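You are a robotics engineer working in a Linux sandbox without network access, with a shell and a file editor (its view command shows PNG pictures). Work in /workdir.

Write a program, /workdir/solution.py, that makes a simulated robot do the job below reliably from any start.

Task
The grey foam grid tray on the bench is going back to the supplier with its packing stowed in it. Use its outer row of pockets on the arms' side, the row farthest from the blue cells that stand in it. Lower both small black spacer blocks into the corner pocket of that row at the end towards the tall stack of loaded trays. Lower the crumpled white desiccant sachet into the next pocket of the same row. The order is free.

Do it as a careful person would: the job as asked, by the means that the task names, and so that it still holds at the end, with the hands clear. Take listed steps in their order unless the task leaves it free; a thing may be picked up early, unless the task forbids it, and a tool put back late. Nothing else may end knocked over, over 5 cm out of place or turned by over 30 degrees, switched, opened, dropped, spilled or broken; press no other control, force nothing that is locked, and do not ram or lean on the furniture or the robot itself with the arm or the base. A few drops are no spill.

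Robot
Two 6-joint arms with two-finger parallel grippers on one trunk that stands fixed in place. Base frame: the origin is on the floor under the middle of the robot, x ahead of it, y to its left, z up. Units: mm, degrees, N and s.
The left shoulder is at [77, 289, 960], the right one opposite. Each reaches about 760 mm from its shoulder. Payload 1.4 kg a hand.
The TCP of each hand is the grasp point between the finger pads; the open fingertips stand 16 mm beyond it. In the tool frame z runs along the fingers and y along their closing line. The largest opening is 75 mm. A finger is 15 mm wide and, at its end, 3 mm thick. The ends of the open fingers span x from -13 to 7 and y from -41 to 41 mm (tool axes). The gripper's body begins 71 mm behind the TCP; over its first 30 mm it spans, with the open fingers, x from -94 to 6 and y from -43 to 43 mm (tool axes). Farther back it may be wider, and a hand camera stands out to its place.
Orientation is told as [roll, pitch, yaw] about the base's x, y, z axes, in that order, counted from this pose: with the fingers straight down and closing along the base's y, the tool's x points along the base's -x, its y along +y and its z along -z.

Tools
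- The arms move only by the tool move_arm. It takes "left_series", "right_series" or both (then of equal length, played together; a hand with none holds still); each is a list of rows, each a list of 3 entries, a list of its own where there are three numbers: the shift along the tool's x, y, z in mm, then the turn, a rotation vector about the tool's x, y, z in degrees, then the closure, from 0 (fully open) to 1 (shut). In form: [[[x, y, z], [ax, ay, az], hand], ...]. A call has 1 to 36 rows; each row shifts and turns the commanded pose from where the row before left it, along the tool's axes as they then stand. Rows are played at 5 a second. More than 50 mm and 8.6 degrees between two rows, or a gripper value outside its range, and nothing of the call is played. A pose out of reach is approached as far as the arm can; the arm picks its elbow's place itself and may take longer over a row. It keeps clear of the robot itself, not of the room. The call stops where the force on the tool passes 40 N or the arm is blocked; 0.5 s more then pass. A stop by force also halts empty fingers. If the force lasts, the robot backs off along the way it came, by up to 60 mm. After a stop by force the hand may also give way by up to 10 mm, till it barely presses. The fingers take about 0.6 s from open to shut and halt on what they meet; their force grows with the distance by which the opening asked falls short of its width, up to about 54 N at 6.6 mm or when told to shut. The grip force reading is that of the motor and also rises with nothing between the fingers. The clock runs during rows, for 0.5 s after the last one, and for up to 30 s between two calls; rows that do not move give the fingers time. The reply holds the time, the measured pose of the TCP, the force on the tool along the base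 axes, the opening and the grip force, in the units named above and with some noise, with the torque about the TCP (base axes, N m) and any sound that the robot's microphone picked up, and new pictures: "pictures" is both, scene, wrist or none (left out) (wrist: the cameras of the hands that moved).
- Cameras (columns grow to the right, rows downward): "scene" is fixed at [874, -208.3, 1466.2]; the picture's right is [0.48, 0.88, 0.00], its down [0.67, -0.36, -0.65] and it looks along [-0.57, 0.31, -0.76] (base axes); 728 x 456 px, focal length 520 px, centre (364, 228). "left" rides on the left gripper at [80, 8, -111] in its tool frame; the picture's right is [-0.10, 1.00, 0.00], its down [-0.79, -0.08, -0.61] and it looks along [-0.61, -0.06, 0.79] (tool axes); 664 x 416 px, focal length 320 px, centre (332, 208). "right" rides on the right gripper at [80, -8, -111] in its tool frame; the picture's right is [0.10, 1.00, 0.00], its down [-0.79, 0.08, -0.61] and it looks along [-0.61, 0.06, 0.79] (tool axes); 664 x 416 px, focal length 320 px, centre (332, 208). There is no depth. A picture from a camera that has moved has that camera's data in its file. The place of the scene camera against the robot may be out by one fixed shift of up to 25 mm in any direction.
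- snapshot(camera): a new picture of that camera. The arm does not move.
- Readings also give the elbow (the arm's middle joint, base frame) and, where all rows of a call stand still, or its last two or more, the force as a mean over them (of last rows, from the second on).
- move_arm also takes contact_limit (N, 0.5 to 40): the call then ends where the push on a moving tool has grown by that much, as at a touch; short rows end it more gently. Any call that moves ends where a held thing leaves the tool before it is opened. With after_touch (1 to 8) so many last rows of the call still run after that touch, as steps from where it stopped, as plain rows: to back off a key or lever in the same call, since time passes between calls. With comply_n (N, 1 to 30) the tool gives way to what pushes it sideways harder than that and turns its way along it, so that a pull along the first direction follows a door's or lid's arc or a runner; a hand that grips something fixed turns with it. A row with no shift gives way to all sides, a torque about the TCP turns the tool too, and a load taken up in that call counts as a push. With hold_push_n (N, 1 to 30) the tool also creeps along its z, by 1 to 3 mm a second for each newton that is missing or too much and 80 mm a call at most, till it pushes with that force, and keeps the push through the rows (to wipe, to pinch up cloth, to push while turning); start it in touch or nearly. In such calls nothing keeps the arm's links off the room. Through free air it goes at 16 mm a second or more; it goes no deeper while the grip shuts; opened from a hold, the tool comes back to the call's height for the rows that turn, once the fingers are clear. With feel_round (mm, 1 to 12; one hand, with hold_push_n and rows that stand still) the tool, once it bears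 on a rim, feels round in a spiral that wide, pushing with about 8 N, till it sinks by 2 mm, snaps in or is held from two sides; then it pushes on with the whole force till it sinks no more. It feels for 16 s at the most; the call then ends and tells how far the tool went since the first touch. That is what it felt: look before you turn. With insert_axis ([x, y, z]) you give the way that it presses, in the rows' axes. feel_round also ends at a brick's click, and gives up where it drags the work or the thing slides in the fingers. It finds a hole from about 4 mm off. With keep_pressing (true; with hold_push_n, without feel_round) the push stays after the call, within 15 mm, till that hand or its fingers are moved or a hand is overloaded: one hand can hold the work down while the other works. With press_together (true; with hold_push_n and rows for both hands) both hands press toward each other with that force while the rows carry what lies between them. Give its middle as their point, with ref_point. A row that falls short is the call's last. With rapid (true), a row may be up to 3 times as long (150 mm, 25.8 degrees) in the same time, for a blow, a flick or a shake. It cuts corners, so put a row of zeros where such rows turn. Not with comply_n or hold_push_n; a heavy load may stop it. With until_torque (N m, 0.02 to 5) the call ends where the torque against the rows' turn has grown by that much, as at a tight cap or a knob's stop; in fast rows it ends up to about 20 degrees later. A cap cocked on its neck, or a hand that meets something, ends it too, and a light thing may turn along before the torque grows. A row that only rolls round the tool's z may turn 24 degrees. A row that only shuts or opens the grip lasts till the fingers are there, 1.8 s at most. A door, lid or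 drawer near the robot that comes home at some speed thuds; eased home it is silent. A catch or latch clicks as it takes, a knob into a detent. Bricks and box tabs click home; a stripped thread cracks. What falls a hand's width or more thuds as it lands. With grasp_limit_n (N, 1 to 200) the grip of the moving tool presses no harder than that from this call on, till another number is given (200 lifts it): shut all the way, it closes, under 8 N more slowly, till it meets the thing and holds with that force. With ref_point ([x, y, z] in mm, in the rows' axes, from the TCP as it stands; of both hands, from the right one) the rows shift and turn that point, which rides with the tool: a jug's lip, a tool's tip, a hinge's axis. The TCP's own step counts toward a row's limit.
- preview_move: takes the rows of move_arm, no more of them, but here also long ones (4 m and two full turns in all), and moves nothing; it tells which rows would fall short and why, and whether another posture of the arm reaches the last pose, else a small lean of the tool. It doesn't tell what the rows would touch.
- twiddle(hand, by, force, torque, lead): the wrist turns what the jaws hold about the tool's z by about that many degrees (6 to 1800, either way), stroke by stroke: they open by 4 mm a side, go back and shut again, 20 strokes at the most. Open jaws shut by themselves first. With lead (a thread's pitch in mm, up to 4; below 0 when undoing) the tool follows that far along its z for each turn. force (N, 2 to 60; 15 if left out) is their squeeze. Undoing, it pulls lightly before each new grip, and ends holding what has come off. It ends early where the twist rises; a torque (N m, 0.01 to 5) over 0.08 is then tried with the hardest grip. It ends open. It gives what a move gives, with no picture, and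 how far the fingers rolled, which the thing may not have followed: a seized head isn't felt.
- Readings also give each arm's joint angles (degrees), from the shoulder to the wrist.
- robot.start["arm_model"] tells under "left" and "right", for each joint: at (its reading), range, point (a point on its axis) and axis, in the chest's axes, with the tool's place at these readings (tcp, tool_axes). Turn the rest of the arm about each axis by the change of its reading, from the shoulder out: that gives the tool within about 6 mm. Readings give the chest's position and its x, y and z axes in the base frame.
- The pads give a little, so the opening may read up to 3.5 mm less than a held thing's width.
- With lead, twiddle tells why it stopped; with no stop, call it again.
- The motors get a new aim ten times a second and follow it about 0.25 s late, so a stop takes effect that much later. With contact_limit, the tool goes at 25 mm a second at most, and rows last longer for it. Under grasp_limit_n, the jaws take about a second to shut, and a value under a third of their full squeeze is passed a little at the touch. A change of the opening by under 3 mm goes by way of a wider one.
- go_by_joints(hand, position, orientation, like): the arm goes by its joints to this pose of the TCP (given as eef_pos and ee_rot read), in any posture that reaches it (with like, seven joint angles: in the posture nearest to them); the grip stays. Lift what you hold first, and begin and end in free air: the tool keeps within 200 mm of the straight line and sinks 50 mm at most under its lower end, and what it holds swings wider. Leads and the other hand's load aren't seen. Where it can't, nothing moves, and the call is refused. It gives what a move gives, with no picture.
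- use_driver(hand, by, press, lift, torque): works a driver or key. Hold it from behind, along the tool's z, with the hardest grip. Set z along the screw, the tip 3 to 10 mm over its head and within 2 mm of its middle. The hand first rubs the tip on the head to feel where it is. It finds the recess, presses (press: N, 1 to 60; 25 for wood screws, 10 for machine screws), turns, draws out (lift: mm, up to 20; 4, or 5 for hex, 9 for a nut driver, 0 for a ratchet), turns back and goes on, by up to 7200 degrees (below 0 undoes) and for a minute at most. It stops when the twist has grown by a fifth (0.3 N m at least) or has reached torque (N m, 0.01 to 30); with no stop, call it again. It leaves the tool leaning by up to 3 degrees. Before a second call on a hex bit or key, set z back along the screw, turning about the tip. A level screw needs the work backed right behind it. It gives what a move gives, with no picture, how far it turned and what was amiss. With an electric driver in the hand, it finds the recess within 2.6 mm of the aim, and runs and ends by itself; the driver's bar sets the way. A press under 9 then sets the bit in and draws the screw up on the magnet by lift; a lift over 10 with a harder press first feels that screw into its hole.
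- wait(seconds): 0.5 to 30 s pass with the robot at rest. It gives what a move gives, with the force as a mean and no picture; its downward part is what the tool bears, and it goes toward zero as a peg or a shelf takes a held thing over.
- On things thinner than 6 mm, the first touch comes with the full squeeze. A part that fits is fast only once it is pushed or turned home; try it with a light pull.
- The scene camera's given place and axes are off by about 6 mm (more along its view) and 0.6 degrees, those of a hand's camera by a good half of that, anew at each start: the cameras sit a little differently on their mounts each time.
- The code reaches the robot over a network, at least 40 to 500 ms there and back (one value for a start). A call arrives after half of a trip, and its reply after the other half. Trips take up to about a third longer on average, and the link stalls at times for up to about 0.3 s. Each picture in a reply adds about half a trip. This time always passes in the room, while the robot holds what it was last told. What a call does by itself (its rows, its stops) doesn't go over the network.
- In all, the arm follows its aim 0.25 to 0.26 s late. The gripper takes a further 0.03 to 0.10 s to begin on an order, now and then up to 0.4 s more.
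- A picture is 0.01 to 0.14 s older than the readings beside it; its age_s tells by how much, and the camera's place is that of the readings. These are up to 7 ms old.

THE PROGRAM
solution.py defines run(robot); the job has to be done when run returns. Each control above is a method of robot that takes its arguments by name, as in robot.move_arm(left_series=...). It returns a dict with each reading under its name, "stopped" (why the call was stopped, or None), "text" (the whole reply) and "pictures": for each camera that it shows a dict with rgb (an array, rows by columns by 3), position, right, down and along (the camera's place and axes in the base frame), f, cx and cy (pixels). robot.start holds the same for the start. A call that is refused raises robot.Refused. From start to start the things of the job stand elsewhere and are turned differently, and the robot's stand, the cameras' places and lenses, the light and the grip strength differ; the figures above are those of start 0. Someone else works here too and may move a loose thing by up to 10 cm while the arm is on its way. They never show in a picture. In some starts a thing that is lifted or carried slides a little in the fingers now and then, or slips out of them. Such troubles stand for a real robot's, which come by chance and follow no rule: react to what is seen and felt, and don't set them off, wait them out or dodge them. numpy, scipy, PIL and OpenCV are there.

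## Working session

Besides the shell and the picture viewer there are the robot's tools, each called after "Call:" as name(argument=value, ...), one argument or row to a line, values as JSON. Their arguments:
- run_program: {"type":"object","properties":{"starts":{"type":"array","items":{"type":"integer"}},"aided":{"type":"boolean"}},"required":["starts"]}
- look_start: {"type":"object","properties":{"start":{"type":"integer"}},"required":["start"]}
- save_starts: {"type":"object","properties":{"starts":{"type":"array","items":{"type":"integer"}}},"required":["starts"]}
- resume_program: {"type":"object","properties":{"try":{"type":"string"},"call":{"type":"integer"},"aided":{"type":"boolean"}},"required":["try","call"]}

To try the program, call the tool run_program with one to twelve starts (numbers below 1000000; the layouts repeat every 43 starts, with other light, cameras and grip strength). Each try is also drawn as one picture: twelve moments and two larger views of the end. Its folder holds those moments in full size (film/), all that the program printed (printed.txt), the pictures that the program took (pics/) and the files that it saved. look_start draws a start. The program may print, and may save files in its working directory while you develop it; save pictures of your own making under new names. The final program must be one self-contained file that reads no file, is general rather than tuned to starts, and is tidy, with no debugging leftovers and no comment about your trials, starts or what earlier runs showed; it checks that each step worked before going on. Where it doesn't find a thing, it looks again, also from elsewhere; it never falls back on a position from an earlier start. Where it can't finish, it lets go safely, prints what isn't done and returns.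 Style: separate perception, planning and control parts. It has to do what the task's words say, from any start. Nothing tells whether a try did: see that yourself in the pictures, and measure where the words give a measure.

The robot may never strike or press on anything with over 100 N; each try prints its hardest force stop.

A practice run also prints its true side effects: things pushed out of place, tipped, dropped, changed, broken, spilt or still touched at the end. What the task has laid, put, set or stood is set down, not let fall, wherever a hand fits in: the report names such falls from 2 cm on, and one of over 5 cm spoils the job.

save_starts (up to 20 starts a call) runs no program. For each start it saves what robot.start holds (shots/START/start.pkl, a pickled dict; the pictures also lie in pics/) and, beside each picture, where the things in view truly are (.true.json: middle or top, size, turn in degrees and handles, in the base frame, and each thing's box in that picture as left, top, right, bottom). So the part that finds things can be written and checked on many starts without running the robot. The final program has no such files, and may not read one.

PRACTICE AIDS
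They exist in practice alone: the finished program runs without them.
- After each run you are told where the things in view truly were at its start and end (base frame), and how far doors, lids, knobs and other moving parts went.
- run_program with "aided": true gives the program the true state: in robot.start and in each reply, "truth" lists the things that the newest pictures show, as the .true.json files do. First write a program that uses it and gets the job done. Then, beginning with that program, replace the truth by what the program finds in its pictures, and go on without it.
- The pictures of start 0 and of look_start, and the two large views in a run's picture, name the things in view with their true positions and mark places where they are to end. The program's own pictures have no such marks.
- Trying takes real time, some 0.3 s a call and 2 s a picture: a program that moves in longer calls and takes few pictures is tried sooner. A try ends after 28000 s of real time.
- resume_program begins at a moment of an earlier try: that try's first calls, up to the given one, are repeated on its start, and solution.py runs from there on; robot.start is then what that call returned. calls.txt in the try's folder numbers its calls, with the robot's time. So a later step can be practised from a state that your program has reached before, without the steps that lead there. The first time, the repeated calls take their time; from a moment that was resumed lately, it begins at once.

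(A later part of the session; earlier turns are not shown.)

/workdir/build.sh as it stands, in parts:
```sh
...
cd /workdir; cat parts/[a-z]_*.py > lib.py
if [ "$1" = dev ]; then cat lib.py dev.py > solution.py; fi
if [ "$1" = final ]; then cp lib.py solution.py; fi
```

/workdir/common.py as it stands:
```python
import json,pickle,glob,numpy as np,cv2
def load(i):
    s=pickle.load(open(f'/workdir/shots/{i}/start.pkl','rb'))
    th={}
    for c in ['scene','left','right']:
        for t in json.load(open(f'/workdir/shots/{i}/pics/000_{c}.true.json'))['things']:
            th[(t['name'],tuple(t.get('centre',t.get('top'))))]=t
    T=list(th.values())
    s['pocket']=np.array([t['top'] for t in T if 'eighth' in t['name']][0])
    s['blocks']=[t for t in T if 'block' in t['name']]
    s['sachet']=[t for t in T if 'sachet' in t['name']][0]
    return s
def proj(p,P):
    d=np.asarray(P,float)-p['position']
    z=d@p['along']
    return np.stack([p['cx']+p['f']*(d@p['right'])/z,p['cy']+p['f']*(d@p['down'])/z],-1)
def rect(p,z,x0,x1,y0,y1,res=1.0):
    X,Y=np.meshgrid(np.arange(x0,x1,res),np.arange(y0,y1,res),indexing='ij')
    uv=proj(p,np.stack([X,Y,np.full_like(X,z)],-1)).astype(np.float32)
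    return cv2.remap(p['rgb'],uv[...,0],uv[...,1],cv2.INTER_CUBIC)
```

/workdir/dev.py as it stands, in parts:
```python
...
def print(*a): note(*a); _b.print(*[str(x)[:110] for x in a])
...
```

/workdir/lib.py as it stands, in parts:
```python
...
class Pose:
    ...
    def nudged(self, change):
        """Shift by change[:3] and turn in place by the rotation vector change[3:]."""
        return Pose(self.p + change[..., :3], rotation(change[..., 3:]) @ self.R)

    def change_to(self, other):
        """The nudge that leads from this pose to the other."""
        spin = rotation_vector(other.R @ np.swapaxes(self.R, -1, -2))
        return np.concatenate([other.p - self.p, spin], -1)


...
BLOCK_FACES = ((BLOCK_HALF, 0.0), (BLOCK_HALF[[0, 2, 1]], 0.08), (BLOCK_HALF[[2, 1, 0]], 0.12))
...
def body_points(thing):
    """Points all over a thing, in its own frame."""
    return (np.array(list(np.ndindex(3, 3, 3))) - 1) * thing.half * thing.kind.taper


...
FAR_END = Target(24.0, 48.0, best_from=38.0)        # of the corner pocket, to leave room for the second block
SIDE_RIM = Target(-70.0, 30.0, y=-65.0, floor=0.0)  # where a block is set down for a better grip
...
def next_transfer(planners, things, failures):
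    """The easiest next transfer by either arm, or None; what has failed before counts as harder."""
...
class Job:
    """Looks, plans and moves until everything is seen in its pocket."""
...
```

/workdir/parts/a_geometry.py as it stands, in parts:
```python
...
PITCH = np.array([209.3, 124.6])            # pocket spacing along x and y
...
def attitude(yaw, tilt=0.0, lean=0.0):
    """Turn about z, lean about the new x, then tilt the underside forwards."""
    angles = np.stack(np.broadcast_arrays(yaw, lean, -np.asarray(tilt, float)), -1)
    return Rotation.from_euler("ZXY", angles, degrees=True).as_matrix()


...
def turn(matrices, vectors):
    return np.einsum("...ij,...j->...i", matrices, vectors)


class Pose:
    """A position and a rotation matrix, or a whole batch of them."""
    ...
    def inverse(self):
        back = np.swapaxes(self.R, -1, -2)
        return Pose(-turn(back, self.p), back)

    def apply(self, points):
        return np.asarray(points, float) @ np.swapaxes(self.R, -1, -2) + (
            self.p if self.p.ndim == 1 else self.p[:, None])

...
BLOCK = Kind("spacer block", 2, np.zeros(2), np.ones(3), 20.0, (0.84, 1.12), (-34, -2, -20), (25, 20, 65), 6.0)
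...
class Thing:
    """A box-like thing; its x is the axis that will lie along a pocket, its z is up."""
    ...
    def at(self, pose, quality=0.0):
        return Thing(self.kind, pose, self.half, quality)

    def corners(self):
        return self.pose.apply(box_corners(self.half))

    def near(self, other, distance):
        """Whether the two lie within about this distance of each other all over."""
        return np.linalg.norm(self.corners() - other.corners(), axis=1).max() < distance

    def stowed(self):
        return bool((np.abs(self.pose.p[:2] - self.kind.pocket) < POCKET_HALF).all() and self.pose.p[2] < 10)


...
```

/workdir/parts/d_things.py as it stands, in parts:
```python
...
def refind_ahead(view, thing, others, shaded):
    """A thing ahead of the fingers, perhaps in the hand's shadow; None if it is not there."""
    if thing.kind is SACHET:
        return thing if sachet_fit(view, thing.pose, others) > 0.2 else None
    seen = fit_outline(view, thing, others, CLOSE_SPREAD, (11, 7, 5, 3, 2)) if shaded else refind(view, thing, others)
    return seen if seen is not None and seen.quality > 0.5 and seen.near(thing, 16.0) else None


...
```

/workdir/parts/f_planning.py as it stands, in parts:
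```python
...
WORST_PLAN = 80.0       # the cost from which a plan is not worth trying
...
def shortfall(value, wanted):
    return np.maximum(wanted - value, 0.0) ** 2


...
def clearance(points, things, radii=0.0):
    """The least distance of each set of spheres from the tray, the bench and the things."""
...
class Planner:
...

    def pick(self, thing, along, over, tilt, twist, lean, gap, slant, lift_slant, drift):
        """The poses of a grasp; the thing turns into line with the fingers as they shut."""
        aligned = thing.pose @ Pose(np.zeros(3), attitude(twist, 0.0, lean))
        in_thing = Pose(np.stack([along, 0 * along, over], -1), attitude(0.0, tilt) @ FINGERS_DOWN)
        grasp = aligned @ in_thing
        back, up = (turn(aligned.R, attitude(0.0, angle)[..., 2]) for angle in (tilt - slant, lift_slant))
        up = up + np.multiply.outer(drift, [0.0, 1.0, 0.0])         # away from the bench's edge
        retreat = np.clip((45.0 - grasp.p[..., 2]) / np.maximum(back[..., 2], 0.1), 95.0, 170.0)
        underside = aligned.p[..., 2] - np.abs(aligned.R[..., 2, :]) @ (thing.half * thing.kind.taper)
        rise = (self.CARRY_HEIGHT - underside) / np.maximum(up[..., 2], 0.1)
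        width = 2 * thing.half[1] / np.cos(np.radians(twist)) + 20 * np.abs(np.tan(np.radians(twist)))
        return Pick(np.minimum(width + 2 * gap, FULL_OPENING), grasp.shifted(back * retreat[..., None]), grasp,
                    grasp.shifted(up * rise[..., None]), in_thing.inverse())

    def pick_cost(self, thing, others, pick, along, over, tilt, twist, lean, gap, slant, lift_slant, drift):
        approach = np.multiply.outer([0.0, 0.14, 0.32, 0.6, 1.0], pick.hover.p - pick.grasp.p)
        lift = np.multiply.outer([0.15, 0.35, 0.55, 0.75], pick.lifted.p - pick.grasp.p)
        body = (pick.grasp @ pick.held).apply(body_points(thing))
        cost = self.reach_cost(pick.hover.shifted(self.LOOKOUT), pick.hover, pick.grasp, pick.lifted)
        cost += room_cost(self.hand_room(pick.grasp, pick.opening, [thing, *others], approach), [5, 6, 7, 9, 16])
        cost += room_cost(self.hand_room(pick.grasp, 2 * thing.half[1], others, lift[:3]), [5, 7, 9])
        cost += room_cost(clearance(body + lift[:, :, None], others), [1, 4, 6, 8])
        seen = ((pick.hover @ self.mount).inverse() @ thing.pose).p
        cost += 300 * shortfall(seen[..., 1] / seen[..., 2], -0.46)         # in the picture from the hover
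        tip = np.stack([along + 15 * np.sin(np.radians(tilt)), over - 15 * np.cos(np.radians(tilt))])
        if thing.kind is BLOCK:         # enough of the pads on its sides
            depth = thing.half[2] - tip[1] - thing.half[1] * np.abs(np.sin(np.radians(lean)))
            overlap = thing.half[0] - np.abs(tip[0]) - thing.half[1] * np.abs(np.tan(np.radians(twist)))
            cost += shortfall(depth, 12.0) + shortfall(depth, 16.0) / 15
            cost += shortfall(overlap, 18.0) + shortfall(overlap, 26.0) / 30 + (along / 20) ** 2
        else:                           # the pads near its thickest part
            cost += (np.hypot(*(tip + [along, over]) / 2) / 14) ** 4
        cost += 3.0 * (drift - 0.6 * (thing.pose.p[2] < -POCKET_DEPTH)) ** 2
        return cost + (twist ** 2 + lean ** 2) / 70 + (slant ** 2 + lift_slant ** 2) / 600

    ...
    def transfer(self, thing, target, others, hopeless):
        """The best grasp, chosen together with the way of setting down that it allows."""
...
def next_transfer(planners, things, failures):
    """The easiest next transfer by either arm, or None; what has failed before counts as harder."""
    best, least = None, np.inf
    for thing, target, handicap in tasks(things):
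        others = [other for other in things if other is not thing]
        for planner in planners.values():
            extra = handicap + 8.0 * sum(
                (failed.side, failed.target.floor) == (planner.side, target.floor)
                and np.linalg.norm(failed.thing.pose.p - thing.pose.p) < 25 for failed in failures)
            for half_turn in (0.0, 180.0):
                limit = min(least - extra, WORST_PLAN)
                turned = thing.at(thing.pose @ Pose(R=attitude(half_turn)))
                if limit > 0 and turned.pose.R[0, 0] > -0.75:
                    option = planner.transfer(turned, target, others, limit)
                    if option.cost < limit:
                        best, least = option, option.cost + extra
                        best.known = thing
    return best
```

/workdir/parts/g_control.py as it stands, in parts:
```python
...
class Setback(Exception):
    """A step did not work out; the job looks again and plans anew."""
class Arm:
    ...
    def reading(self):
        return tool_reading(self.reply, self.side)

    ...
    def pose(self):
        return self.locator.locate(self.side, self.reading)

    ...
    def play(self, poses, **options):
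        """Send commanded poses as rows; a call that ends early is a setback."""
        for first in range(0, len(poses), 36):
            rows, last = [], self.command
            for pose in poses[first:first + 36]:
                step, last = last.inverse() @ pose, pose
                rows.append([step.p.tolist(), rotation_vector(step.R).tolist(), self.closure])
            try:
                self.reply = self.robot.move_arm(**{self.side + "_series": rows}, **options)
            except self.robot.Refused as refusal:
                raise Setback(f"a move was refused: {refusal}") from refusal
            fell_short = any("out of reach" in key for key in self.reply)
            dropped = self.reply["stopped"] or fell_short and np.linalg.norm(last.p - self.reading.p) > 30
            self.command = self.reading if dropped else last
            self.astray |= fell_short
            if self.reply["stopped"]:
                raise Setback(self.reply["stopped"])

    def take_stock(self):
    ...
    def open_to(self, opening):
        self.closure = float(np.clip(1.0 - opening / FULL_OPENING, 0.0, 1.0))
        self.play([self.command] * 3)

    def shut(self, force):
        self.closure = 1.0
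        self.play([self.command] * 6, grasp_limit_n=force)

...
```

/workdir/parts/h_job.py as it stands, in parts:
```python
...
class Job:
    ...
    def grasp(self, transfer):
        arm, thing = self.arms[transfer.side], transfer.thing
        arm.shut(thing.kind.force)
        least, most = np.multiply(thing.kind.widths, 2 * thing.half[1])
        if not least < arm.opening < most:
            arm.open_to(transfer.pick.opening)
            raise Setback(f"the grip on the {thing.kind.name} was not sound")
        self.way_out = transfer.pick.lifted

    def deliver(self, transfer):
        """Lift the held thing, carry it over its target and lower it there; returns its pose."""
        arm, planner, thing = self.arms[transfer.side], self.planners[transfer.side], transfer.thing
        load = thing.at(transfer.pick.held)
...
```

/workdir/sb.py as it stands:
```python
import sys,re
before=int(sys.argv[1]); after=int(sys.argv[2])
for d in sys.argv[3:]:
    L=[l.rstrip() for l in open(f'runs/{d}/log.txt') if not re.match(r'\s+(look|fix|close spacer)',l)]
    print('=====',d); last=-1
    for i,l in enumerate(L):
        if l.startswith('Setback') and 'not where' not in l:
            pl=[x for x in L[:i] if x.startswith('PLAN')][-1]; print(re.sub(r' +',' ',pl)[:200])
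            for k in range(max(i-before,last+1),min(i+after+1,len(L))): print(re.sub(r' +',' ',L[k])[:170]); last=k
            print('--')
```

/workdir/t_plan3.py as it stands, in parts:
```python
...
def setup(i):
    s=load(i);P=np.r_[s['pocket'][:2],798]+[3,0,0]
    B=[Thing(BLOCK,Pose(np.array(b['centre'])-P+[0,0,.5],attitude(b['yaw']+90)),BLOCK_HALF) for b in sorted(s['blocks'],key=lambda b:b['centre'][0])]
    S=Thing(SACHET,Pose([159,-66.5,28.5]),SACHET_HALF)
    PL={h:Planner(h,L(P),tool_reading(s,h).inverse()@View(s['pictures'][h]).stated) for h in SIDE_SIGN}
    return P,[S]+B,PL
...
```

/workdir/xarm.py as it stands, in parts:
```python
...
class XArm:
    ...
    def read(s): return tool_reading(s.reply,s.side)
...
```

```bash
cd /workdir && python3 sb.py 8 8 018_start36 018_start39; for s in 33 37; do echo == $s; grep -E "^(PLAN|Setback)|NONE|found" runs/018_start$s/log.txt | sed 's/  */ /g' | cut -c1-190; done
```

```text
===== 018_start36
PLAN ('left', 'spacer [ 30.3 -251.7 -85. ] yaw -69 up 1.0 half [17.5 13.5] q 0.00', 4.2, -54.0) [-6. 11. 33. 4. 4. 9. 8. 0. 0. 41. -1. -1. -4. -1. 5.] 2.4s
 slide l to [ -2.8 -199.6 45. ] miss [-0.6 -0.8 1. -0.3 0.3 0.1] lag [2.2 0.2 4.6] F [-10.4 6.7 0. ] op 54.2 t 99.1
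 refind spacer [ 33. -255.2 -82.5] yaw -70 up 1.0 half [17.5 13.5] q 0.97 moved [ 2.8 -3.5 2.6]
 slide l to [ 19.5 -233.7 -31. ] miss [ 1.9 0.9 -0.1 -0. -0.1 0.1] lag [1.4 3.6 3.7] F [-5.1 4.6 1.3] op 54.2 t 108.6
 slide l to [ 21.8 -238.5 -43.9] miss [ 0.6 -0.8 1.2 -0.2 -0.3 -0.2] lag [2.1 2.7 4.9] F [-2.3 3.1 2. ] op 54.2 t 110.7
 slide l to [ 28.6 -249.1 -71.1] miss [-0.4 -0.9 -0.4 0. 0.2 -0.1] lag [ 1.6 -0.8 4.4] F [-6.4 5.5 1.8] op 54.2 t 114.2
 shut 35.8 16.5
 STOP stopped in row 5 (left hand): the held thing left the tool; the commanded pose is now the measured one F [-2.6, 2.0, 1.8] op 16.7 at [ 24.5 -240. -38.9]
 STOP stopped in row 1 (left hand): the held thing left the tool; the commanded pose is now the measured one F [-0.3, -0.5, 0.6] op 0.0 at [ 24.6 -241.6 -38.4]
Setback: stopped in row 1 (left hand): the held thing left the tool; the commanded pose is now the measured one
 slide l to [ 21.6 -213.8 56.4] miss [-0.5 0.2 -0.5 0.2 0.1 -0. ] lag [ -1.6 1.1 -10.5] F [ 3.5 -2.5 -1.3] op 0.0 t 126.6
 travel l to [-254.6 310.1 236. ] arch (0,) miss [1.9 1.1 3.1] op 0.0 t 132.1
 STOCK right
 travel r to [ -32.9 -253.5 149.7] arch (0,) miss [3.5 0.5 0.1] op 75.0 t 137.8
 found ['spacer [ 26.4 -241. -83.7] yaw -66 up 1.0 half [17.5 13.5] q 1.00'] 1.2s
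 travel r to [ 4.7 -240.1 58.4] arch (0,) miss [-0.2 1.3 -0.7] op 75.0 t 141.5
 refind spacer [ 25.3 -240.7 -83.1] yaw -67 up 1.0 half [17.5 13.5] q 1.00 moved [-1.2 0.3 0.6]
PLAN ('right', 'spacer [ 25.3 -240.7 -83.1] yaw 113 up 1.0 half [17.5 13.5] q 0.00', 1.2, 0.0) [ -1. 11. 15. -2. -6. 11. 3. -1. 1. -70. -0. 0. 1. 2. 2.] 4.8s
--
===== 018_start39
PLAN ('left', 'spacer [ -90.9 -189.9 -82.1] yaw -92 up 1.0 half [13.5 17.5] q 0.00', 1.2, -54.0) [-9. 16. 14. 0. 3. 13. -6. 1. 0. 38. 0. -0. 4. -1. 7.] 1.9s
 travel l to [ -97.4 -138.1 122.3] arch (0,) miss [-0.9 1.7 -2.5] op 74.8 t 129.8
 slide l to [ -96.5 -139.8 45. ] miss [ 0.6 0.3 -0.4 -0. 0.2 -0.2] lag [ 2.1 -1.2 7.5] F [ 2.2 -2.2 2.2] op 54.0 t 135.2
 refind spacer [ -82.9 -189.9 -84. ] yaw -96 up 1.0 half [17.5 13.5] q 0.99 moved [ 8. 0.1 -1.9]
 slide l to [ -85.4 -165.3 -26. ] miss [ 1.1 -0.7 0.7 -0.3 -0.5 0.2] lag [0.9 2. 4.5] F [-3.4 2.7 1.7] op 54.0 t 143.2
 slide l to [ -86.7 -171.8 -40. ] miss [-0.7 0.2 0.7 0. 0.2 0.1] lag [0.4 2.1 5.2] F [-6. 5.4 1.7] op 54.0 t 145.3
 slide l to [ -85.4 -182.2 -68.1] miss [-0.1 0.5 0.5 -0. 0. -0.1] lag [0.2 2.5 5.2] F [-3.3 2.8 0.9] op 54.0 t 148.8
 shut 35.7 16.7
 open 53.95031058674731 53.8
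Setback: the grip on the spacer block was not sound
 slide l to [ -96.5 -139.8 45. ] miss [ 1.2 -1.1 4.5 -0.3 -0.2 -0.1] lag [-4.6 0.5 -7. ] F [-2.1 0.7 -3. ] op 53.8 t 161.7
 travel l to [-136.6 -173.3 89.5] arch (0,) miss [ 0.3 1.9 -1.7] op 74.8 t 167.0
 refind spacer [ -85.4 -191.1 -82.9] yaw -96 up 1.0 half [17.5 13.5] q 1.00 moved [ 5.5 -1.2 -0.8]
PLAN ('left', 'spacer [ 103.9 -218.1 -84.5] yaw -18 up 1.0 half [17.5 13.5] q 0.00', 6.9, -54.0) [-20. 9. 49. -5. -0. 11. 5. 8. 0. 40. 1. 1. -12. -0. 11.] 2.3s
 travel l to [ -24.3 -161. 121.8] arch (0,) miss [ 0.9 0.1 -0.9] op 74.8 t 172.9
 slide l to [ -25.3 -161. 42.7] miss [ 0.9 -0.9 -0.9 -0.3 -0.2 -0. ] lag [ 2.2 -2.1 6.7] F [-0.3 -0.3 1.3] op 58.6 t 178.9
 refind spacer [ 103.4 -217.4 -86.3] yaw -18 up 1.0 half [17.5 13.5] q 1.00 moved [-0.5 0.7 -1.8]
 slide l to [ 55.9 -196.5 -46.5] miss [ 0. 0.3 -0.4 -0.1 0.1 0.2] lag [ 0. -0.9 5.5] F [-7.8 5.7 2.2] op 58.6 t 191.9
--
== 33
 found ['desicc [159. -66.5 28.5] yaw 0 up 1.0 half [25. 47.5] q 0.89'] 0.1s
 found ['spacer [-102.9 -187.4 -84.1] yaw -10 up 1.0 half [17.5 13.5] q 0.99', 'spacer [ -8.8 -144.1 -84.4] yaw -64 up 1.0 half [17.5 13.5] q 0.97'] 1.8s
PLAN ('right', 'desicc [159. -66.5 28.5] yaw 0 up 1.0 half [25. 47.5] q 0.00', 5.3, -54.0) [-11. 14. 63. -0. 0. 13. 1. 0. 0. -6. 0. 3. 4. 0. 2.] 0.9s
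PLAN ('left', 'spacer [-103.1 -187.5 -83.2] yaw -10 up 1.0 half [17.5 13.5] q 0.00', 2.5, -54.0) [-10. 13. 29. -0. 0. 13. 0. 3. 0. 38. -2. 4. -5. -4. 6.] 1.8s
 close NONE spacer [-106.5 -187.5 -83. ] yaw -10 up 1.0 half [17.5 13.5] q 1.00 moved None
Setback: the spacer block is not where it was
PLAN ('right', 'spacer [ -81.2 -178.3 -84.2] yaw -9 up 1.0 half [17.5 13.5] q 0.00', 4.7, -54.0) [ 2. 13. 27. -0. 0. 10. 2. 0. 0. 38. 3. -1. 10. 5. 11.] 1.3s
PLAN ('right', 'spacer [ -9. -144.1 -84. ] yaw 116 up 1.0 half [17.5 13.5] q 0.00', 5.4, -54.0) [ -3. 12. 23. -5. -8. 9. 8. 14. 0. -41. 1. 1. 3. 2. 3.] 1.4s
 close NONE spacer [ -9. -144.1 -84. ] yaw 116 up 1.0 half [17.5 13.5] q 0.00 moved None
Setback: the spacer block is not where it was
PLAN ('left', 'spacer [ -9.1 -143.7 -84.1] yaw -64 up 1.0 half [17.5 13.5] q 0.00', 10.1, -54.0) [-10. 12. 23. -6. 12. 6. 1. -4. 0. -39. 0. -3. -8. 1. 4.] 2.4s
 refind NONE spacer [ -9.1 -143.7 -84.1] yaw -64 up 1.0 half [17.5 13.5] q 0.00 moved None
 close NONE spacer [ -9.1 -143.7 -84.1] yaw -64 up 1.0 half [17.5 13.5] q 0.00 moved None
Setback: the spacer block is not where it was
PLAN ('right', 'spacer [ -8.7 -143.9 -84.2] yaw -64 up 1.0 half [17.5 13.5] q 0.00', 2.4, 0.0) [ -2. 12. 10. 1. 7. 10. 2. -9. 0. -70. 0. -1. 1. 1. 0.] 2.8s
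PLAN ('left', 'spacer [-70. -63.2 15.3] yaw -1 up 1.0 half [17.5 13.5] q 0.00', 1.8, -54.0) [ -0. 11. 26. -0. 0. 12. 1. 4. 0. -42. 1. 0. -1. 1. -1.] 1.1s
PLAN None 0.0s
== 37
 found ['desicc [159. -66.5 28.5] yaw 0 up 1.0 half [25. 47.5] q 1.00'] 0.1s
 found ['spacer [ -32.4 -147.8 -83.9] yaw -41 up 1.0 half [17.5 13.5] q 0.98', 'spacer [ 72.3 -149.5 -84.4] yaw -69 up 1.0 half [17.5 13.5] q 0.97'] 1.4s
PLAN ('left', 'desicc [159. -66.5 28.5] yaw 0 up 1.0 half [25. 47.5] q 0.00', 4.7, -54.0) [-4. 15. 44. -0. 0. 13. 2. -0. 0. 4. -0. 2. -2. -0. 5.] 1.2s
PLAN ('left', 'spacer [ -32.9 -147. -83.1] yaw -42 up 1.0 half [17.5 13.5] q 0.00', 1.9, -54.0) [ 3. 13. 11. -1. 2. 11. -1. -8. 0. 39. 0. -0. -5. 0. 0.] 2.5s
 close NONE spacer [ -31.9 -146.9 -83.1] yaw -42 up 1.0 half [17.5 13.5] q 1.00 moved None
Setback: the spacer block is not where it was
 refind NONE spacer [ -32.9 -147. -83.1] yaw -42 up 1.0 half [17.5 13.5] q 0.81 moved None
 refind NONE spacer [ -32.9 -147. -83.1] yaw -42 up 1.0 half [17.5 13.5] q 0.81 moved None
 found ['spacer [ -95.4 -225.4 -83.4] yaw -40 up 1.0 half [17.5 13.5] q 0.98'] 1.1s
PLAN ('left', 'spacer [ -96.1 -225.2 -82.5] yaw -40 up 1.0 half [17.5 13.5] q 0.00', 1.2, -54.0) [-4. 13. 12. -0. 0. 11. -5. 3. 0. 40. -1. 0. -4. -1. -0.] 2.5s
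PLAN ('left', 'spacer [ 73.5 -148.9 -83.6] yaw -69 up 1.0 half [17.5 13.5] q 0.00', 3.5, -54.0) [ -9. 12. 19. -3. 6. 10. 1. -3. 0. -41. 1. -1. -7. 1. 1.] 1.7s
 refind NONE spacer [ 73.5 -148.9 -83.6] yaw -69 up 1.0 half [17.5 13.5] q 0.00 moved None
 close NONE spacer [ 73.5 -148.9 -83.6] yaw -69 up 1.0 half [17.5 13.5] q 0.00 moved None
Setback: the spacer block is not where it was
PLAN ('right', 'spacer [ 73.5 -148.9 -82.7] yaw 112 up 1.0 half [17.5 13.5] q 0.00', 3.6, -54.0) [ -0. 11. 23. -3. -7. 10. 9. 10. 0. -41. 0. 0. 1. 0. 1.] 1.0s
PLAN None 0.0s
```

```bash
cd /workdir && cat lv.py; grep -B3 -E "close NONE" runs/018_start33/log.txt runs/018_start37/log.txt | sed 's/  */ /g' | cut -c1-160; grep -E "\[13.5 17.5\]" -B2 runs/018_start39/log.txt | sed 's/  */ /g' | cut -c1-200
```

```text
from lib import *
import pickle,sys
def getview(l):
    v=View(l['pic'],Pose(*l['pose']))
    if l['side']=='scene': v.blind=l['blind'].astype(np.float32)
    else: blind_to_hand(v,Pose(*l['mount']),l['opening'])
    return v
def draw(l,n):
    v=getview(l); im=np.clip(255*(v.rgb[...,::-1]/255)**0.75,0,255).astype(np.uint8).copy()
    for e,h in zip(TRAY_EDGES.middle,TRAY_EDGES.half):
        p=v.project(e)
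        if v.sees(p[None])[0] and e[0]<330 and e[1]<300: cv2.circle(im,tuple(np.round(p-.5).astype(int)),1,(0,255,0),-1)
    for k,(tag,name,p,R,half,q) in enumerate(l['fits']):
        c=v.project(Pose(p,R).apply(box_corners(half)))
        if (c>-9e3).all():
            for a in range(8):
                for b in (1,2,4):
                    if a&b==0: cv2.line(im,tuple(np.round((c[a]-.5)*8).astype(int)),tuple(np.round((c[a|b]-.5)*8).astype(int)),(0,0,255) if q<.6 else (0,255,255),1,cv2.LINE_AA,3)
        cv2.putText(im,'%s %.2f'%(tag,q),(500,395-18*k),0,.55,(0,255,255),1)
    cv2.putText(im,'%s %s'%(n,l['side']),(5,405),0,.7,(0,255,255),2)
    return im if im.shape[1]==664 else cv2.resize(im,(664,416),interpolation=cv2.INTER_AREA)
if __name__=='__main__':
    ims=[]
    for a in sys.argv[1:]:
        if not a.isdigit(): L=pickle.load(open(f'runs/{a}/log.pkl','rb'))['looks']; name=a; continue
        ims.append(draw(L[int(a)],name[-7:]+':'+a))
    while len(ims)%3: ims.append(ims[0]*0)
    cv2.imwrite('v/a.png',np.vstack([np.hstack(ims[i:i+3]) for i in range(0,len(ims),3)]))
runs/018_start33/log.txt- slide l to [-138.5 -181.1 -31.4] miss [ 1.1 -2. 0.3 -0.4 -0. 0.1] lag [-0.6 -0.9 4.6] F [-4. 7.1 2.3] op 61.9 t 113.7
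runs/018_start33/log.txt- fix l False [0. 0. 0. 0. 0. 0.]
runs/018_start33/log.txt- look 10 left
runs/018_start33/log.txt: close NONE spacer [-106.5 -187.5 -83. ] yaw -10 up 1.0 half [17.5 13.5] q 1.00 moved None
--
runs/018_start33/log.txt- fix r True [ 1.5 -0.5 -0.5 0. 0. -0. ]
runs/018_start33/log.txt- look 18 right
runs/018_start33/log.txt- refind spacer [ -6.1 -144.3 -85. ] yaw -66 up 1.0 half [17.5 13.5] q 0.75 moved [ 2.9 -0.2 -1. ]
runs/018_start33/log.txt: close NONE spacer [ -9. -144.1 -84. ] yaw 116 up 1.0 half [17.5 13.5] q 0.00 moved None
--
runs/018_start33/log.txt- fix l True [ 0.2 1.7 0.1 0.2 -0.1 -0.4]
runs/018_start33/log.txt- look 21 left
runs/018_start33/log.txt- refind NONE spacer [ -9.1 -143.7 -84.1] yaw -64 up 1.0 half [17.5 13.5] q 0.00 moved None
runs/018_start33/log.txt: close NONE spacer [ -9.1 -143.7 -84.1] yaw -64 up 1.0 half [17.5 13.5] q 0.00 moved None
--
runs/018_start37/log.txt- slide l to [ -37.2 -143.7 -25.5] miss [-1. -0. -0.6 0.2 -0.3 0.1] lag [-3.3 -0.6 4.2] F [-3.6 4.7 1. ] op 56.3 t 114.3
runs/018_start37/log.txt- fix l False [0. 0. 0. 0. 0. 0.]
runs/018_start37/log.txt- look 10 left
runs/018_start37/log.txt: close NONE spacer [ -31.9 -146.9 -83.1] yaw -42 up 1.0 half [17.5 13.5] q 1.00 moved None
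--
runs/018_start37/log.txt- fix l True [ 0.2 0.8 -0.3 0. -0.1 -0.2]
runs/018_start37/log.txt- look 21 left
runs/018_start37/log.txt- refind NONE spacer [ 73.5 -148.9 -83.6] yaw -69 up 1.0 half [17.5 13.5] q 0.00 moved None
runs/018_start37/log.txt: close NONE spacer [ 73.5 -148.9 -83.6] yaw -69 up 1.0 half [17.5 13.5] q 0.00 moved None
 fix l True [-1. 1. 0.2 0. -0. 0.1]
 look 12 left
 refind spacer [ -90.9 -189.9 -82.1] yaw -92 up 1.0 half [13.5 17.5] q 0.66 moved [ 30.8 -38.2 0.3]
PLAN ('left', 'spacer [ -90.9 -189.9 -82.1] yaw -92 up 1.0 half [13.5 17.5] q 0.00', 1.2, -54.0) [-9. 16. 14. 0. 3. 13. -6. 1. 0. 38. 0. -0. 4. -1. 7.] 1.9s
```

```bash
cd /workdir && python3 lv.py 018_start33 10 18 21 018_start37 10 21 018_start39 12
```

```text
(no output)
```

View /workdir/v/a.png

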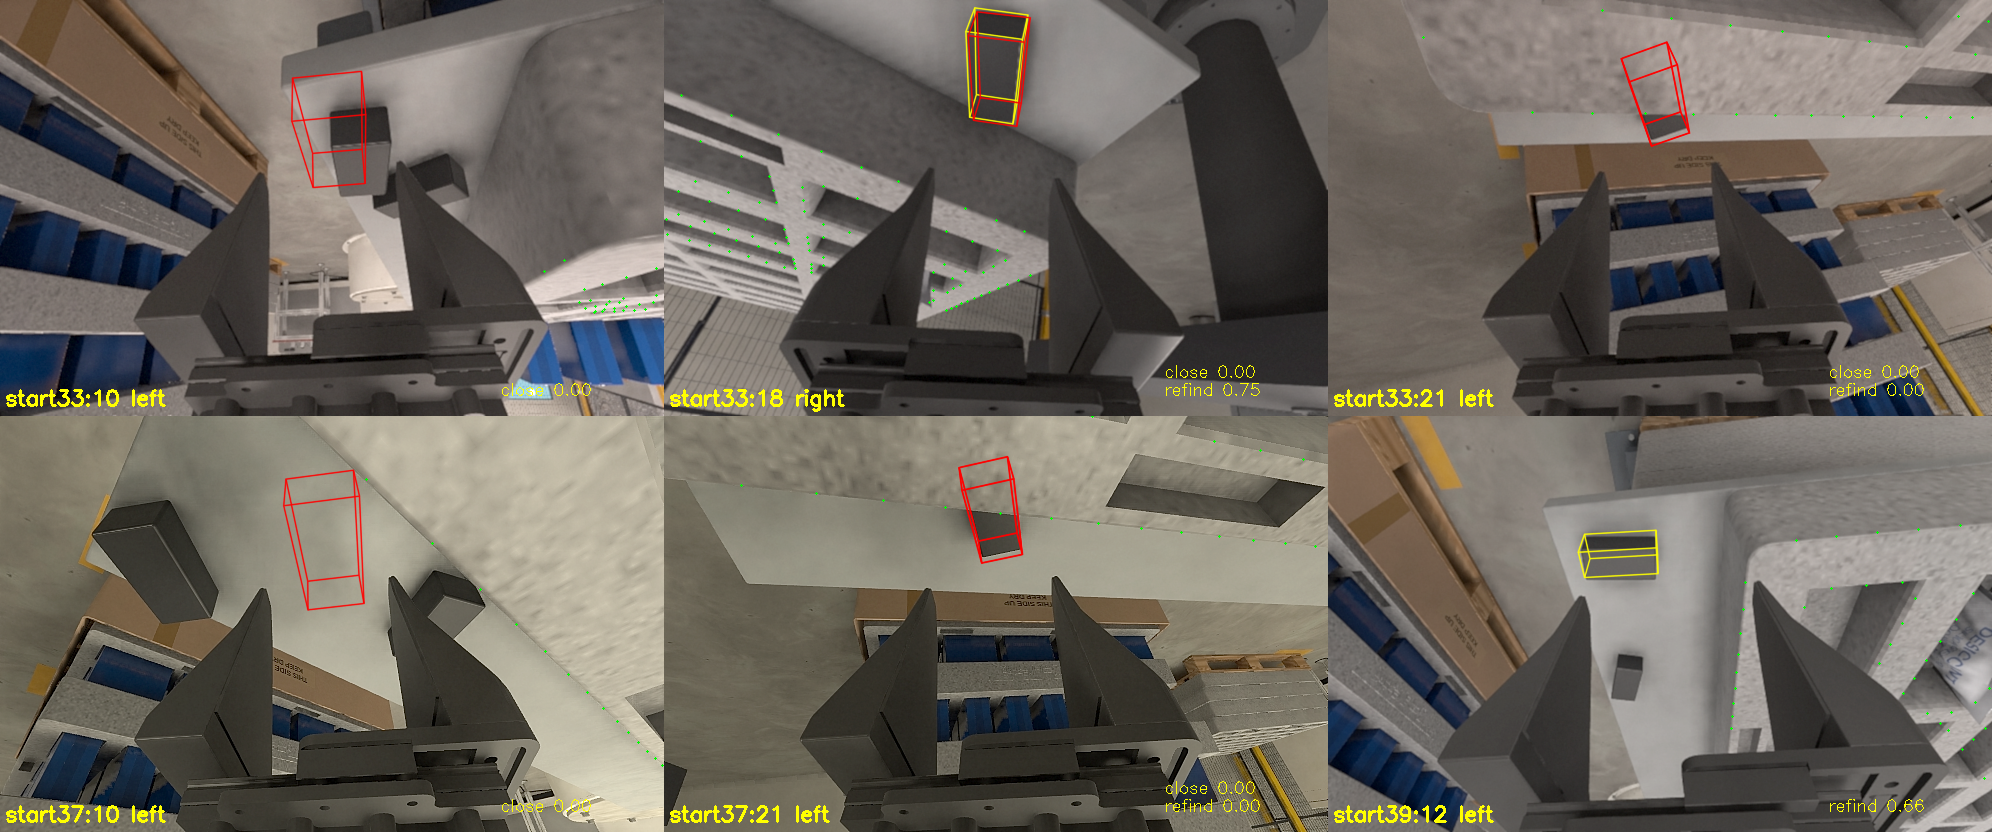

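```bash
cd /workdir && cp -r parts parts_old5 && python3 - <<'EOF'
def sub(f,a,b):
    s=open('parts/'+f).read(); assert s.count(a)==1,(f,a,s.count(a)); open('parts/'+f,'w').write(s.replace(a,b))
sub('a_geometry.py','''    def corners(self):
''','''    def half_turns(self):
        """The two ways of describing it, with its x pointing either way."""
        return [self.at(self.pose @ Pose(R=attitude(angle)), self.quality) for angle in (0.0, 180.0)]

    def corners(self):
''')
sub('a_geometry.py','''        """Whether the two lie within about this distance of each other all over."""
        return np.linalg.norm(self.corners() - other.corners(), axis=1).max() < distance
''','''        """Whether the two lie on the same face, and within this distance of each other all over."""
        gaps = np.linalg.norm(self.corners() - other.corners(), axis=1)
        return np.array_equal(self.half, other.half) and gaps.max() < distance
''')
sub('d_things.py','''    return seen if seen is not None and seen.quality > 0.5 and seen.near(thing, 16.0) else None
''','''    if seen is None or seen.quality < 0.5:
        return None
    return next((turned for turned in seen.half_turns() if turned.near(thing, 16.0)), None)
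''')
sub('f_planning.py','''            for half_turn in (0.0, 180.0):
                limit = min(least - extra, WORST_PLAN)
                turned = thing.at(thing.pose @ Pose(R=attitude(half_turn)))
''','''            for turned in thing.half_turns():
                limit = min(least - extra, WORST_PLAN)
''')
sub('f_planning.py','''        seen = ((pick.hover @ self.mount).inverse() @ thing.pose).p
        cost += 300 * shortfall(seen[..., 1] / seen[..., 2], -0.46)         # in the picture from the hover
''','''        cost += self.sight_cost(pick.hover, thing.pose.p)
''')
sub('f_planning.py','''    def pick(self, thing, along''','''    def sight_cost(self, tool, point):
        """Cost of a point lying near the top of the hand's picture, or behind the tray's rim."""
        camera = tool @ self.mount
        ray = camera.p - point
        seen = turn(np.swapaxes(camera.R, -1, -2), -ray)
        at_rim = point + ray * np.clip((-8.0 - point[2]) / ray[..., 2:], 0, 1)
        return 300 * shortfall(seen[..., 1] / seen[..., 2], -0.46) + shortfall(clearance(at_rim[:, None], ()), 10.0) / 10

    def pick(self, thing, along''')
sub('g_control.py','''            dropped = self.reply["stopped"] or fell_short and np.linalg.norm(last.p - self.reading.p) > 30
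            self.command = self.reading if dropped else last
            self.astray |= fell_short
            if self.reply["stopped"]:
                raise Setback(self.reply["stopped"])
''','''            stopped = self.reply["stopped"]
            reset = stopped or fell_short and np.linalg.norm(last.p - self.reading.p) > 30
            self.command = self.reading if reset else last
            self.astray |= fell_short
            if stopped:
                self.reply = self.robot.wait(seconds=1.0)       # for the fingers to come to rest
                raise Setback(stopped)
''')
sub('h_job.py','''        arm.shut(thing.kind.force)
        least, most = np.multiply(thing.kind.widths, 2 * thing.half[1])
        if not least < arm.opening < most:
            arm.open_to(transfer.pick.opening)
            raise Setback(f"the grip on the {thing.kind.name} was not sound")
''','''        least, most = np.multiply(thing.kind.widths, 2 * thing.half[1])
        try:
            arm.shut(thing.kind.force)
            if not least < arm.opening < most:
                raise Setback(f"the grip on the {thing.kind.name} was not sound")
        except Setback:
            arm.open_to(transfer.pick.opening)
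            raise
''')
EOF
./build.sh dev; (OMP_NUM_THREADS=1 python3 t_plan3.py 0 > v/p0.txt &  OMP_NUM_THREADS=1 python3 t_plan3.py 1 > v/p1.txt; wait); cat v/p0.txt v/p1.txt | grep -v '^   ' | sort -n
```

```text
 0 [486.  35.] | S r 5 | far r 2 | near r 3 OK 5s 
 1 [607. -37.] | S r 9 | far r 7 | near r 23 OK 3s 
 2 [519.  13.] | S r 5 | far r 8 | near r 12 OK 4s 
 3 [581.  13.] | S r 21 | far l 8 | near r 9 OK 4s 
 4 [436. 114.] | S l 5 | far l 1 | near r 3 OK 5s 
 5 [595.  13.] | S r 24 | far r 8 | near r 4 OK 3s 
 6 [536. 174.] | S l 5 | far l 4 | near l 10 OK 6s 
 7 [511.  13.] | S r 5 | far r 3 | near r 3 OK 3s 
 8 [486. 217.] | S l 5 | far l 1 | near l 3 OK 3s 
 9 [587.  13.] | S r 9 | far r 9 | near r 6 OK 4s 
10 [486.  64.] | S l 5 | far r 3 | near r 4 OK 6s 
11 [609.  63.] | S r 37 | far l 5 | near r 10 OK 4s 
12 [486. 159.] | S l 5 | far l 2 | near r 6 OK 6s 
13 [621.  13.] | S r 37 | rim r 2 | far l 9 | near r 22 OK 8s 
14 [486. 136.] | S l 5 | far l 2 | near l 6 OK 4s 
15 [486. 135.] | S l 5 | far l 3 | near l 5 OK 4s 
16 [536.  76.] | S l 5 | far r 7 | near r 20 OK 5s 
17 [436. 121.] | S l 5 | far l 1 | near r 2 OK 4s 
18 [486. 123.] | S l 5 | far l 1 | near r 3 OK 5s 
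19 [486. 162.] | S l 5 | far l 2 | near l 4 OK 6s 
20 [567. -37.] | S r 5 | far r 6 | near r 24 OK 3s 
21 [436. 125.] | S l 5 | far l 1 | near l 2 OK 5s 
22 [535.  13.] | S r 5 | far r 4 | near r 5 OK 4s 
23 [536. 100.] | S l 5 | far l 6 | near r 4 OK 4s 
24 [456.  63.] | S l 5 | far l 3 | near r 3 OK 4s 
25 [436. 239.] | S l 4 | far l 2 | near l 3 OK 3s 
26 [595. -37.] | S r 7 | far r 5 | near r 5 OK 3s 
27 [607. -37.] | S r 21 | far r 8 | near r 6 OK 3s 
28 [534.  63.] | S l 5 | far r 6 | near r 9 OK 4s 
29 [436. 108.] | S l 5 | far l 2 | near r 4 OK 4s 
30 [553.  13.] | S r 5 | far l 5 | near r 5 OK 3s 
31 [536. 144.] | S l 5 | far l 2 | near l 5 OK 5s 
32 [486.  37.] | S l 5 | far r 2 | near r 4 OK 4s 
33 [536.  51.] | S r 5 | far l 3 | near r 6 OK 4s 
34 [556.  13.] | S r 5 | far r 7 | near r 6 OK 3s 
35 [436. 101.] | S l 5 | far l 2 | near r 2 OK 4s 
36 [486. 140.] | S l 5 | far l 4 | near r 10 OK 6s 
37 [436. 104.] | S l 5 | far l 2 | near r 4 OK 5s 
38 [536. 140.] | S l 5 | far l 2 | near r 7 OK 5s 
39 [536. 146.] | S l 5 | far l 2 | near l 6 OK 5s 
40 [536. 144.] | S l 5 | far l 5 | near r 8 OK 5s 
41 [486. 174.] | S l 5 | far l 1 | near l 5 OK 5s 
42 [486. 105.] | S l 5 | far l 5 | near r 5 OK 5s 
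```

```bash
cd /workdir && cat > t_rand.py <<'EOF'
from t_plan3 import *
rng=np.random.default_rng(int(sys.argv[1]))
for n in range(int(sys.argv[2])):
    i=int(rng.integers(43)); P,things,PL=setup(i)
    S=things[0]; S.pose=Pose([0,PITCH[1],-6.5])
    k=int(rng.integers(2)); B=things[1+k]; O=things[2-k]
    second=rng.random()<.5
    if second: O.pose=Pose([42,0,-40.5])
    for _ in range(200):
        half=BLOCK_FACES[int(rng.choice(3,p=[.75,.22,.03]))][0]; yaw=rng.uniform(-90,90)
        p=B.pose.p[:2]+rng.normal(0,30,2); R=attitude(yaw); ext=(np.abs(R)@half)[:2]
        c=Thing(BLOCK,Pose([*p,-98+half[2]],R),half)
        gap=-88.2-p[1]-ext[1]
        if gap>0 and p[1]>min(B.pose.p[1],O.pose.p[1],-150)-15 and clearance(c.pose.apply(body_points(c))+[0,0,3],[O])>0 : break
    else: continue
    things=[S,O,c]
    if not second: things=[S,O,c]
    out=''
    for m in range(5):
        t=next_transfer(PL,things,[])
        if t is None: break
        x,y,yw=t.variables[9:12]
        out+=' | %s%s %s %.0f'%('*' if t.known is c else '','rim' if t.target is SIDE_RIM else 'far' if t.target is FAR_END else 'near',t.side[0],t.cost)
        t.known.pose=Pose([x,t.target.y+y,t.target.floor+t.known.half[2]],attitude(yw))
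    print('%2d'%i,P[:2],'at',p,'yaw %.0f gap %.0f'%(yaw,gap),half,out,'OK' if all(k.stowed() for k in things) else 'STUCK',flush=True)
EOF
(OMP_NUM_THREADS=1 python3 t_rand.py 0 70 > v/p0.txt &  OMP_NUM_THREADS=1 python3 t_rand.py 1 70 > v/p1.txt; wait); cat v/p0.txt v/p1.txt | wc -l;  cat v/p0.txt v/p1.txt | grep -E 'STUCK| [3-9][0-9] (\||OK)' | sort -n
```

```text
140
 1 [607. -37.] at [ 121. -156.] yaw -88 gap 32 [35. 18. 14.]  | *near r 47 OK
 1 [607. -37.] at [ 140. -142.] yaw 80 gap 16 [35. 18. 14.]  | far r 7 | *near r 44 OK
 3 [581.  13.] at [  44. -116.] yaw -13 gap 3 [35. 18. 14.]  | far l 8 | *near r 34 OK
 7 [511.  13.] at [  89. -156.] yaw -71 gap 50 [14. 18. 35.]  | *near r 31 OK
11 [609.  63.] at [  24. -136.] yaw 87 gap 34 [14. 18. 35.]  | *near r 30 OK
27 [607. -37.] at [  91. -156.] yaw -69 gap 29 [35. 18. 14.]  | far r 8 STUCK
37 [436. 104.] at [  38. -128.] yaw -39 gap 18 [14. 18. 35.]  | *near r 32 OK
40 [536. 144.] at [ -17. -128.] yaw -59 gap 19 [14. 18. 35.]  | *near l 31 OK
```

```bash
cd /workdir && cat > dev_drop.py <<'EOF'


# ---- development: let go of the load on purpose, to exercise the recovery
_CASES = CASES
_travel = Job.travel
_state = dict(n=-1, case=None)
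def _travel2(s, arm, goal, load=None):
    if _state['case'] is None:
        y = [t['top'] for t in s.robot.start['truth'] if 'eighth' in t['name']][0]
        _state['case'] = _CASES[min(_CASES, key=lambda k: abs(k[0] - y[0]) + abs(k[1] - y[1]))]; print('CASE', _state['case'])
    if load is not None:
        _state['n'] += 1
        if _state['n'] == _state['case'][0]:
            _travel(s, arm, arm.pose.nudged(arm.pose.change_to(goal) * _state['case'][1]), load)
            arm.open_to(arm.opening + 12); arm.shut(20)
            raise Setback('let go on purpose at %s' % arm.pose.p)
    _travel(s, arm, goal, load)
Job.travel = _travel2
EOF
cat > mkdrop.py <<'EOF'
import sys
from common import load
cases={}
for a in sys.argv[1:]:
    i,n,f=a.split(':'); cases[tuple(float(x) for x in load(int(i))['pocket'][:2])]=(int(n),float(f))
assert len(cases)==len(sys.argv)-1
open('solution.py','w').write(open('lib.py').read()+open('dev.py').read()+open('dev_drop.py').read().replace('= CASES','= %r'%cases))
EOF
python3 -c "
from common import *
s=load(0); print(s.keys())"; python3 mkdrop.py 0:1:1 4:1:1 6:2:1 8:2:1 10:1:0.6 22:2:0.6 23:1:0.8 24:0:0.02 25:0:1 26:0:0.5 && python3 -c "import solution"
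```

```text
dict_keys(['stopped', 'text', 'time', 'left_eef_pos', 'left_ee_rot', 'left_ft_force', 'left_moment', 'left_opening', 'left_gripper_force', 'left_joint angles', 'left_elbow', 'right_eef_pos', 'right_ee_rot', 'right_ft_force', 'right_moment', 'right_opening', 'right_gripper_force', 'right_joint angles', 'right_elbow', 'chest position', 'chest axes', 'pictures', 'arm_model', 'pocket', 'blocks', 'sachet'])
```

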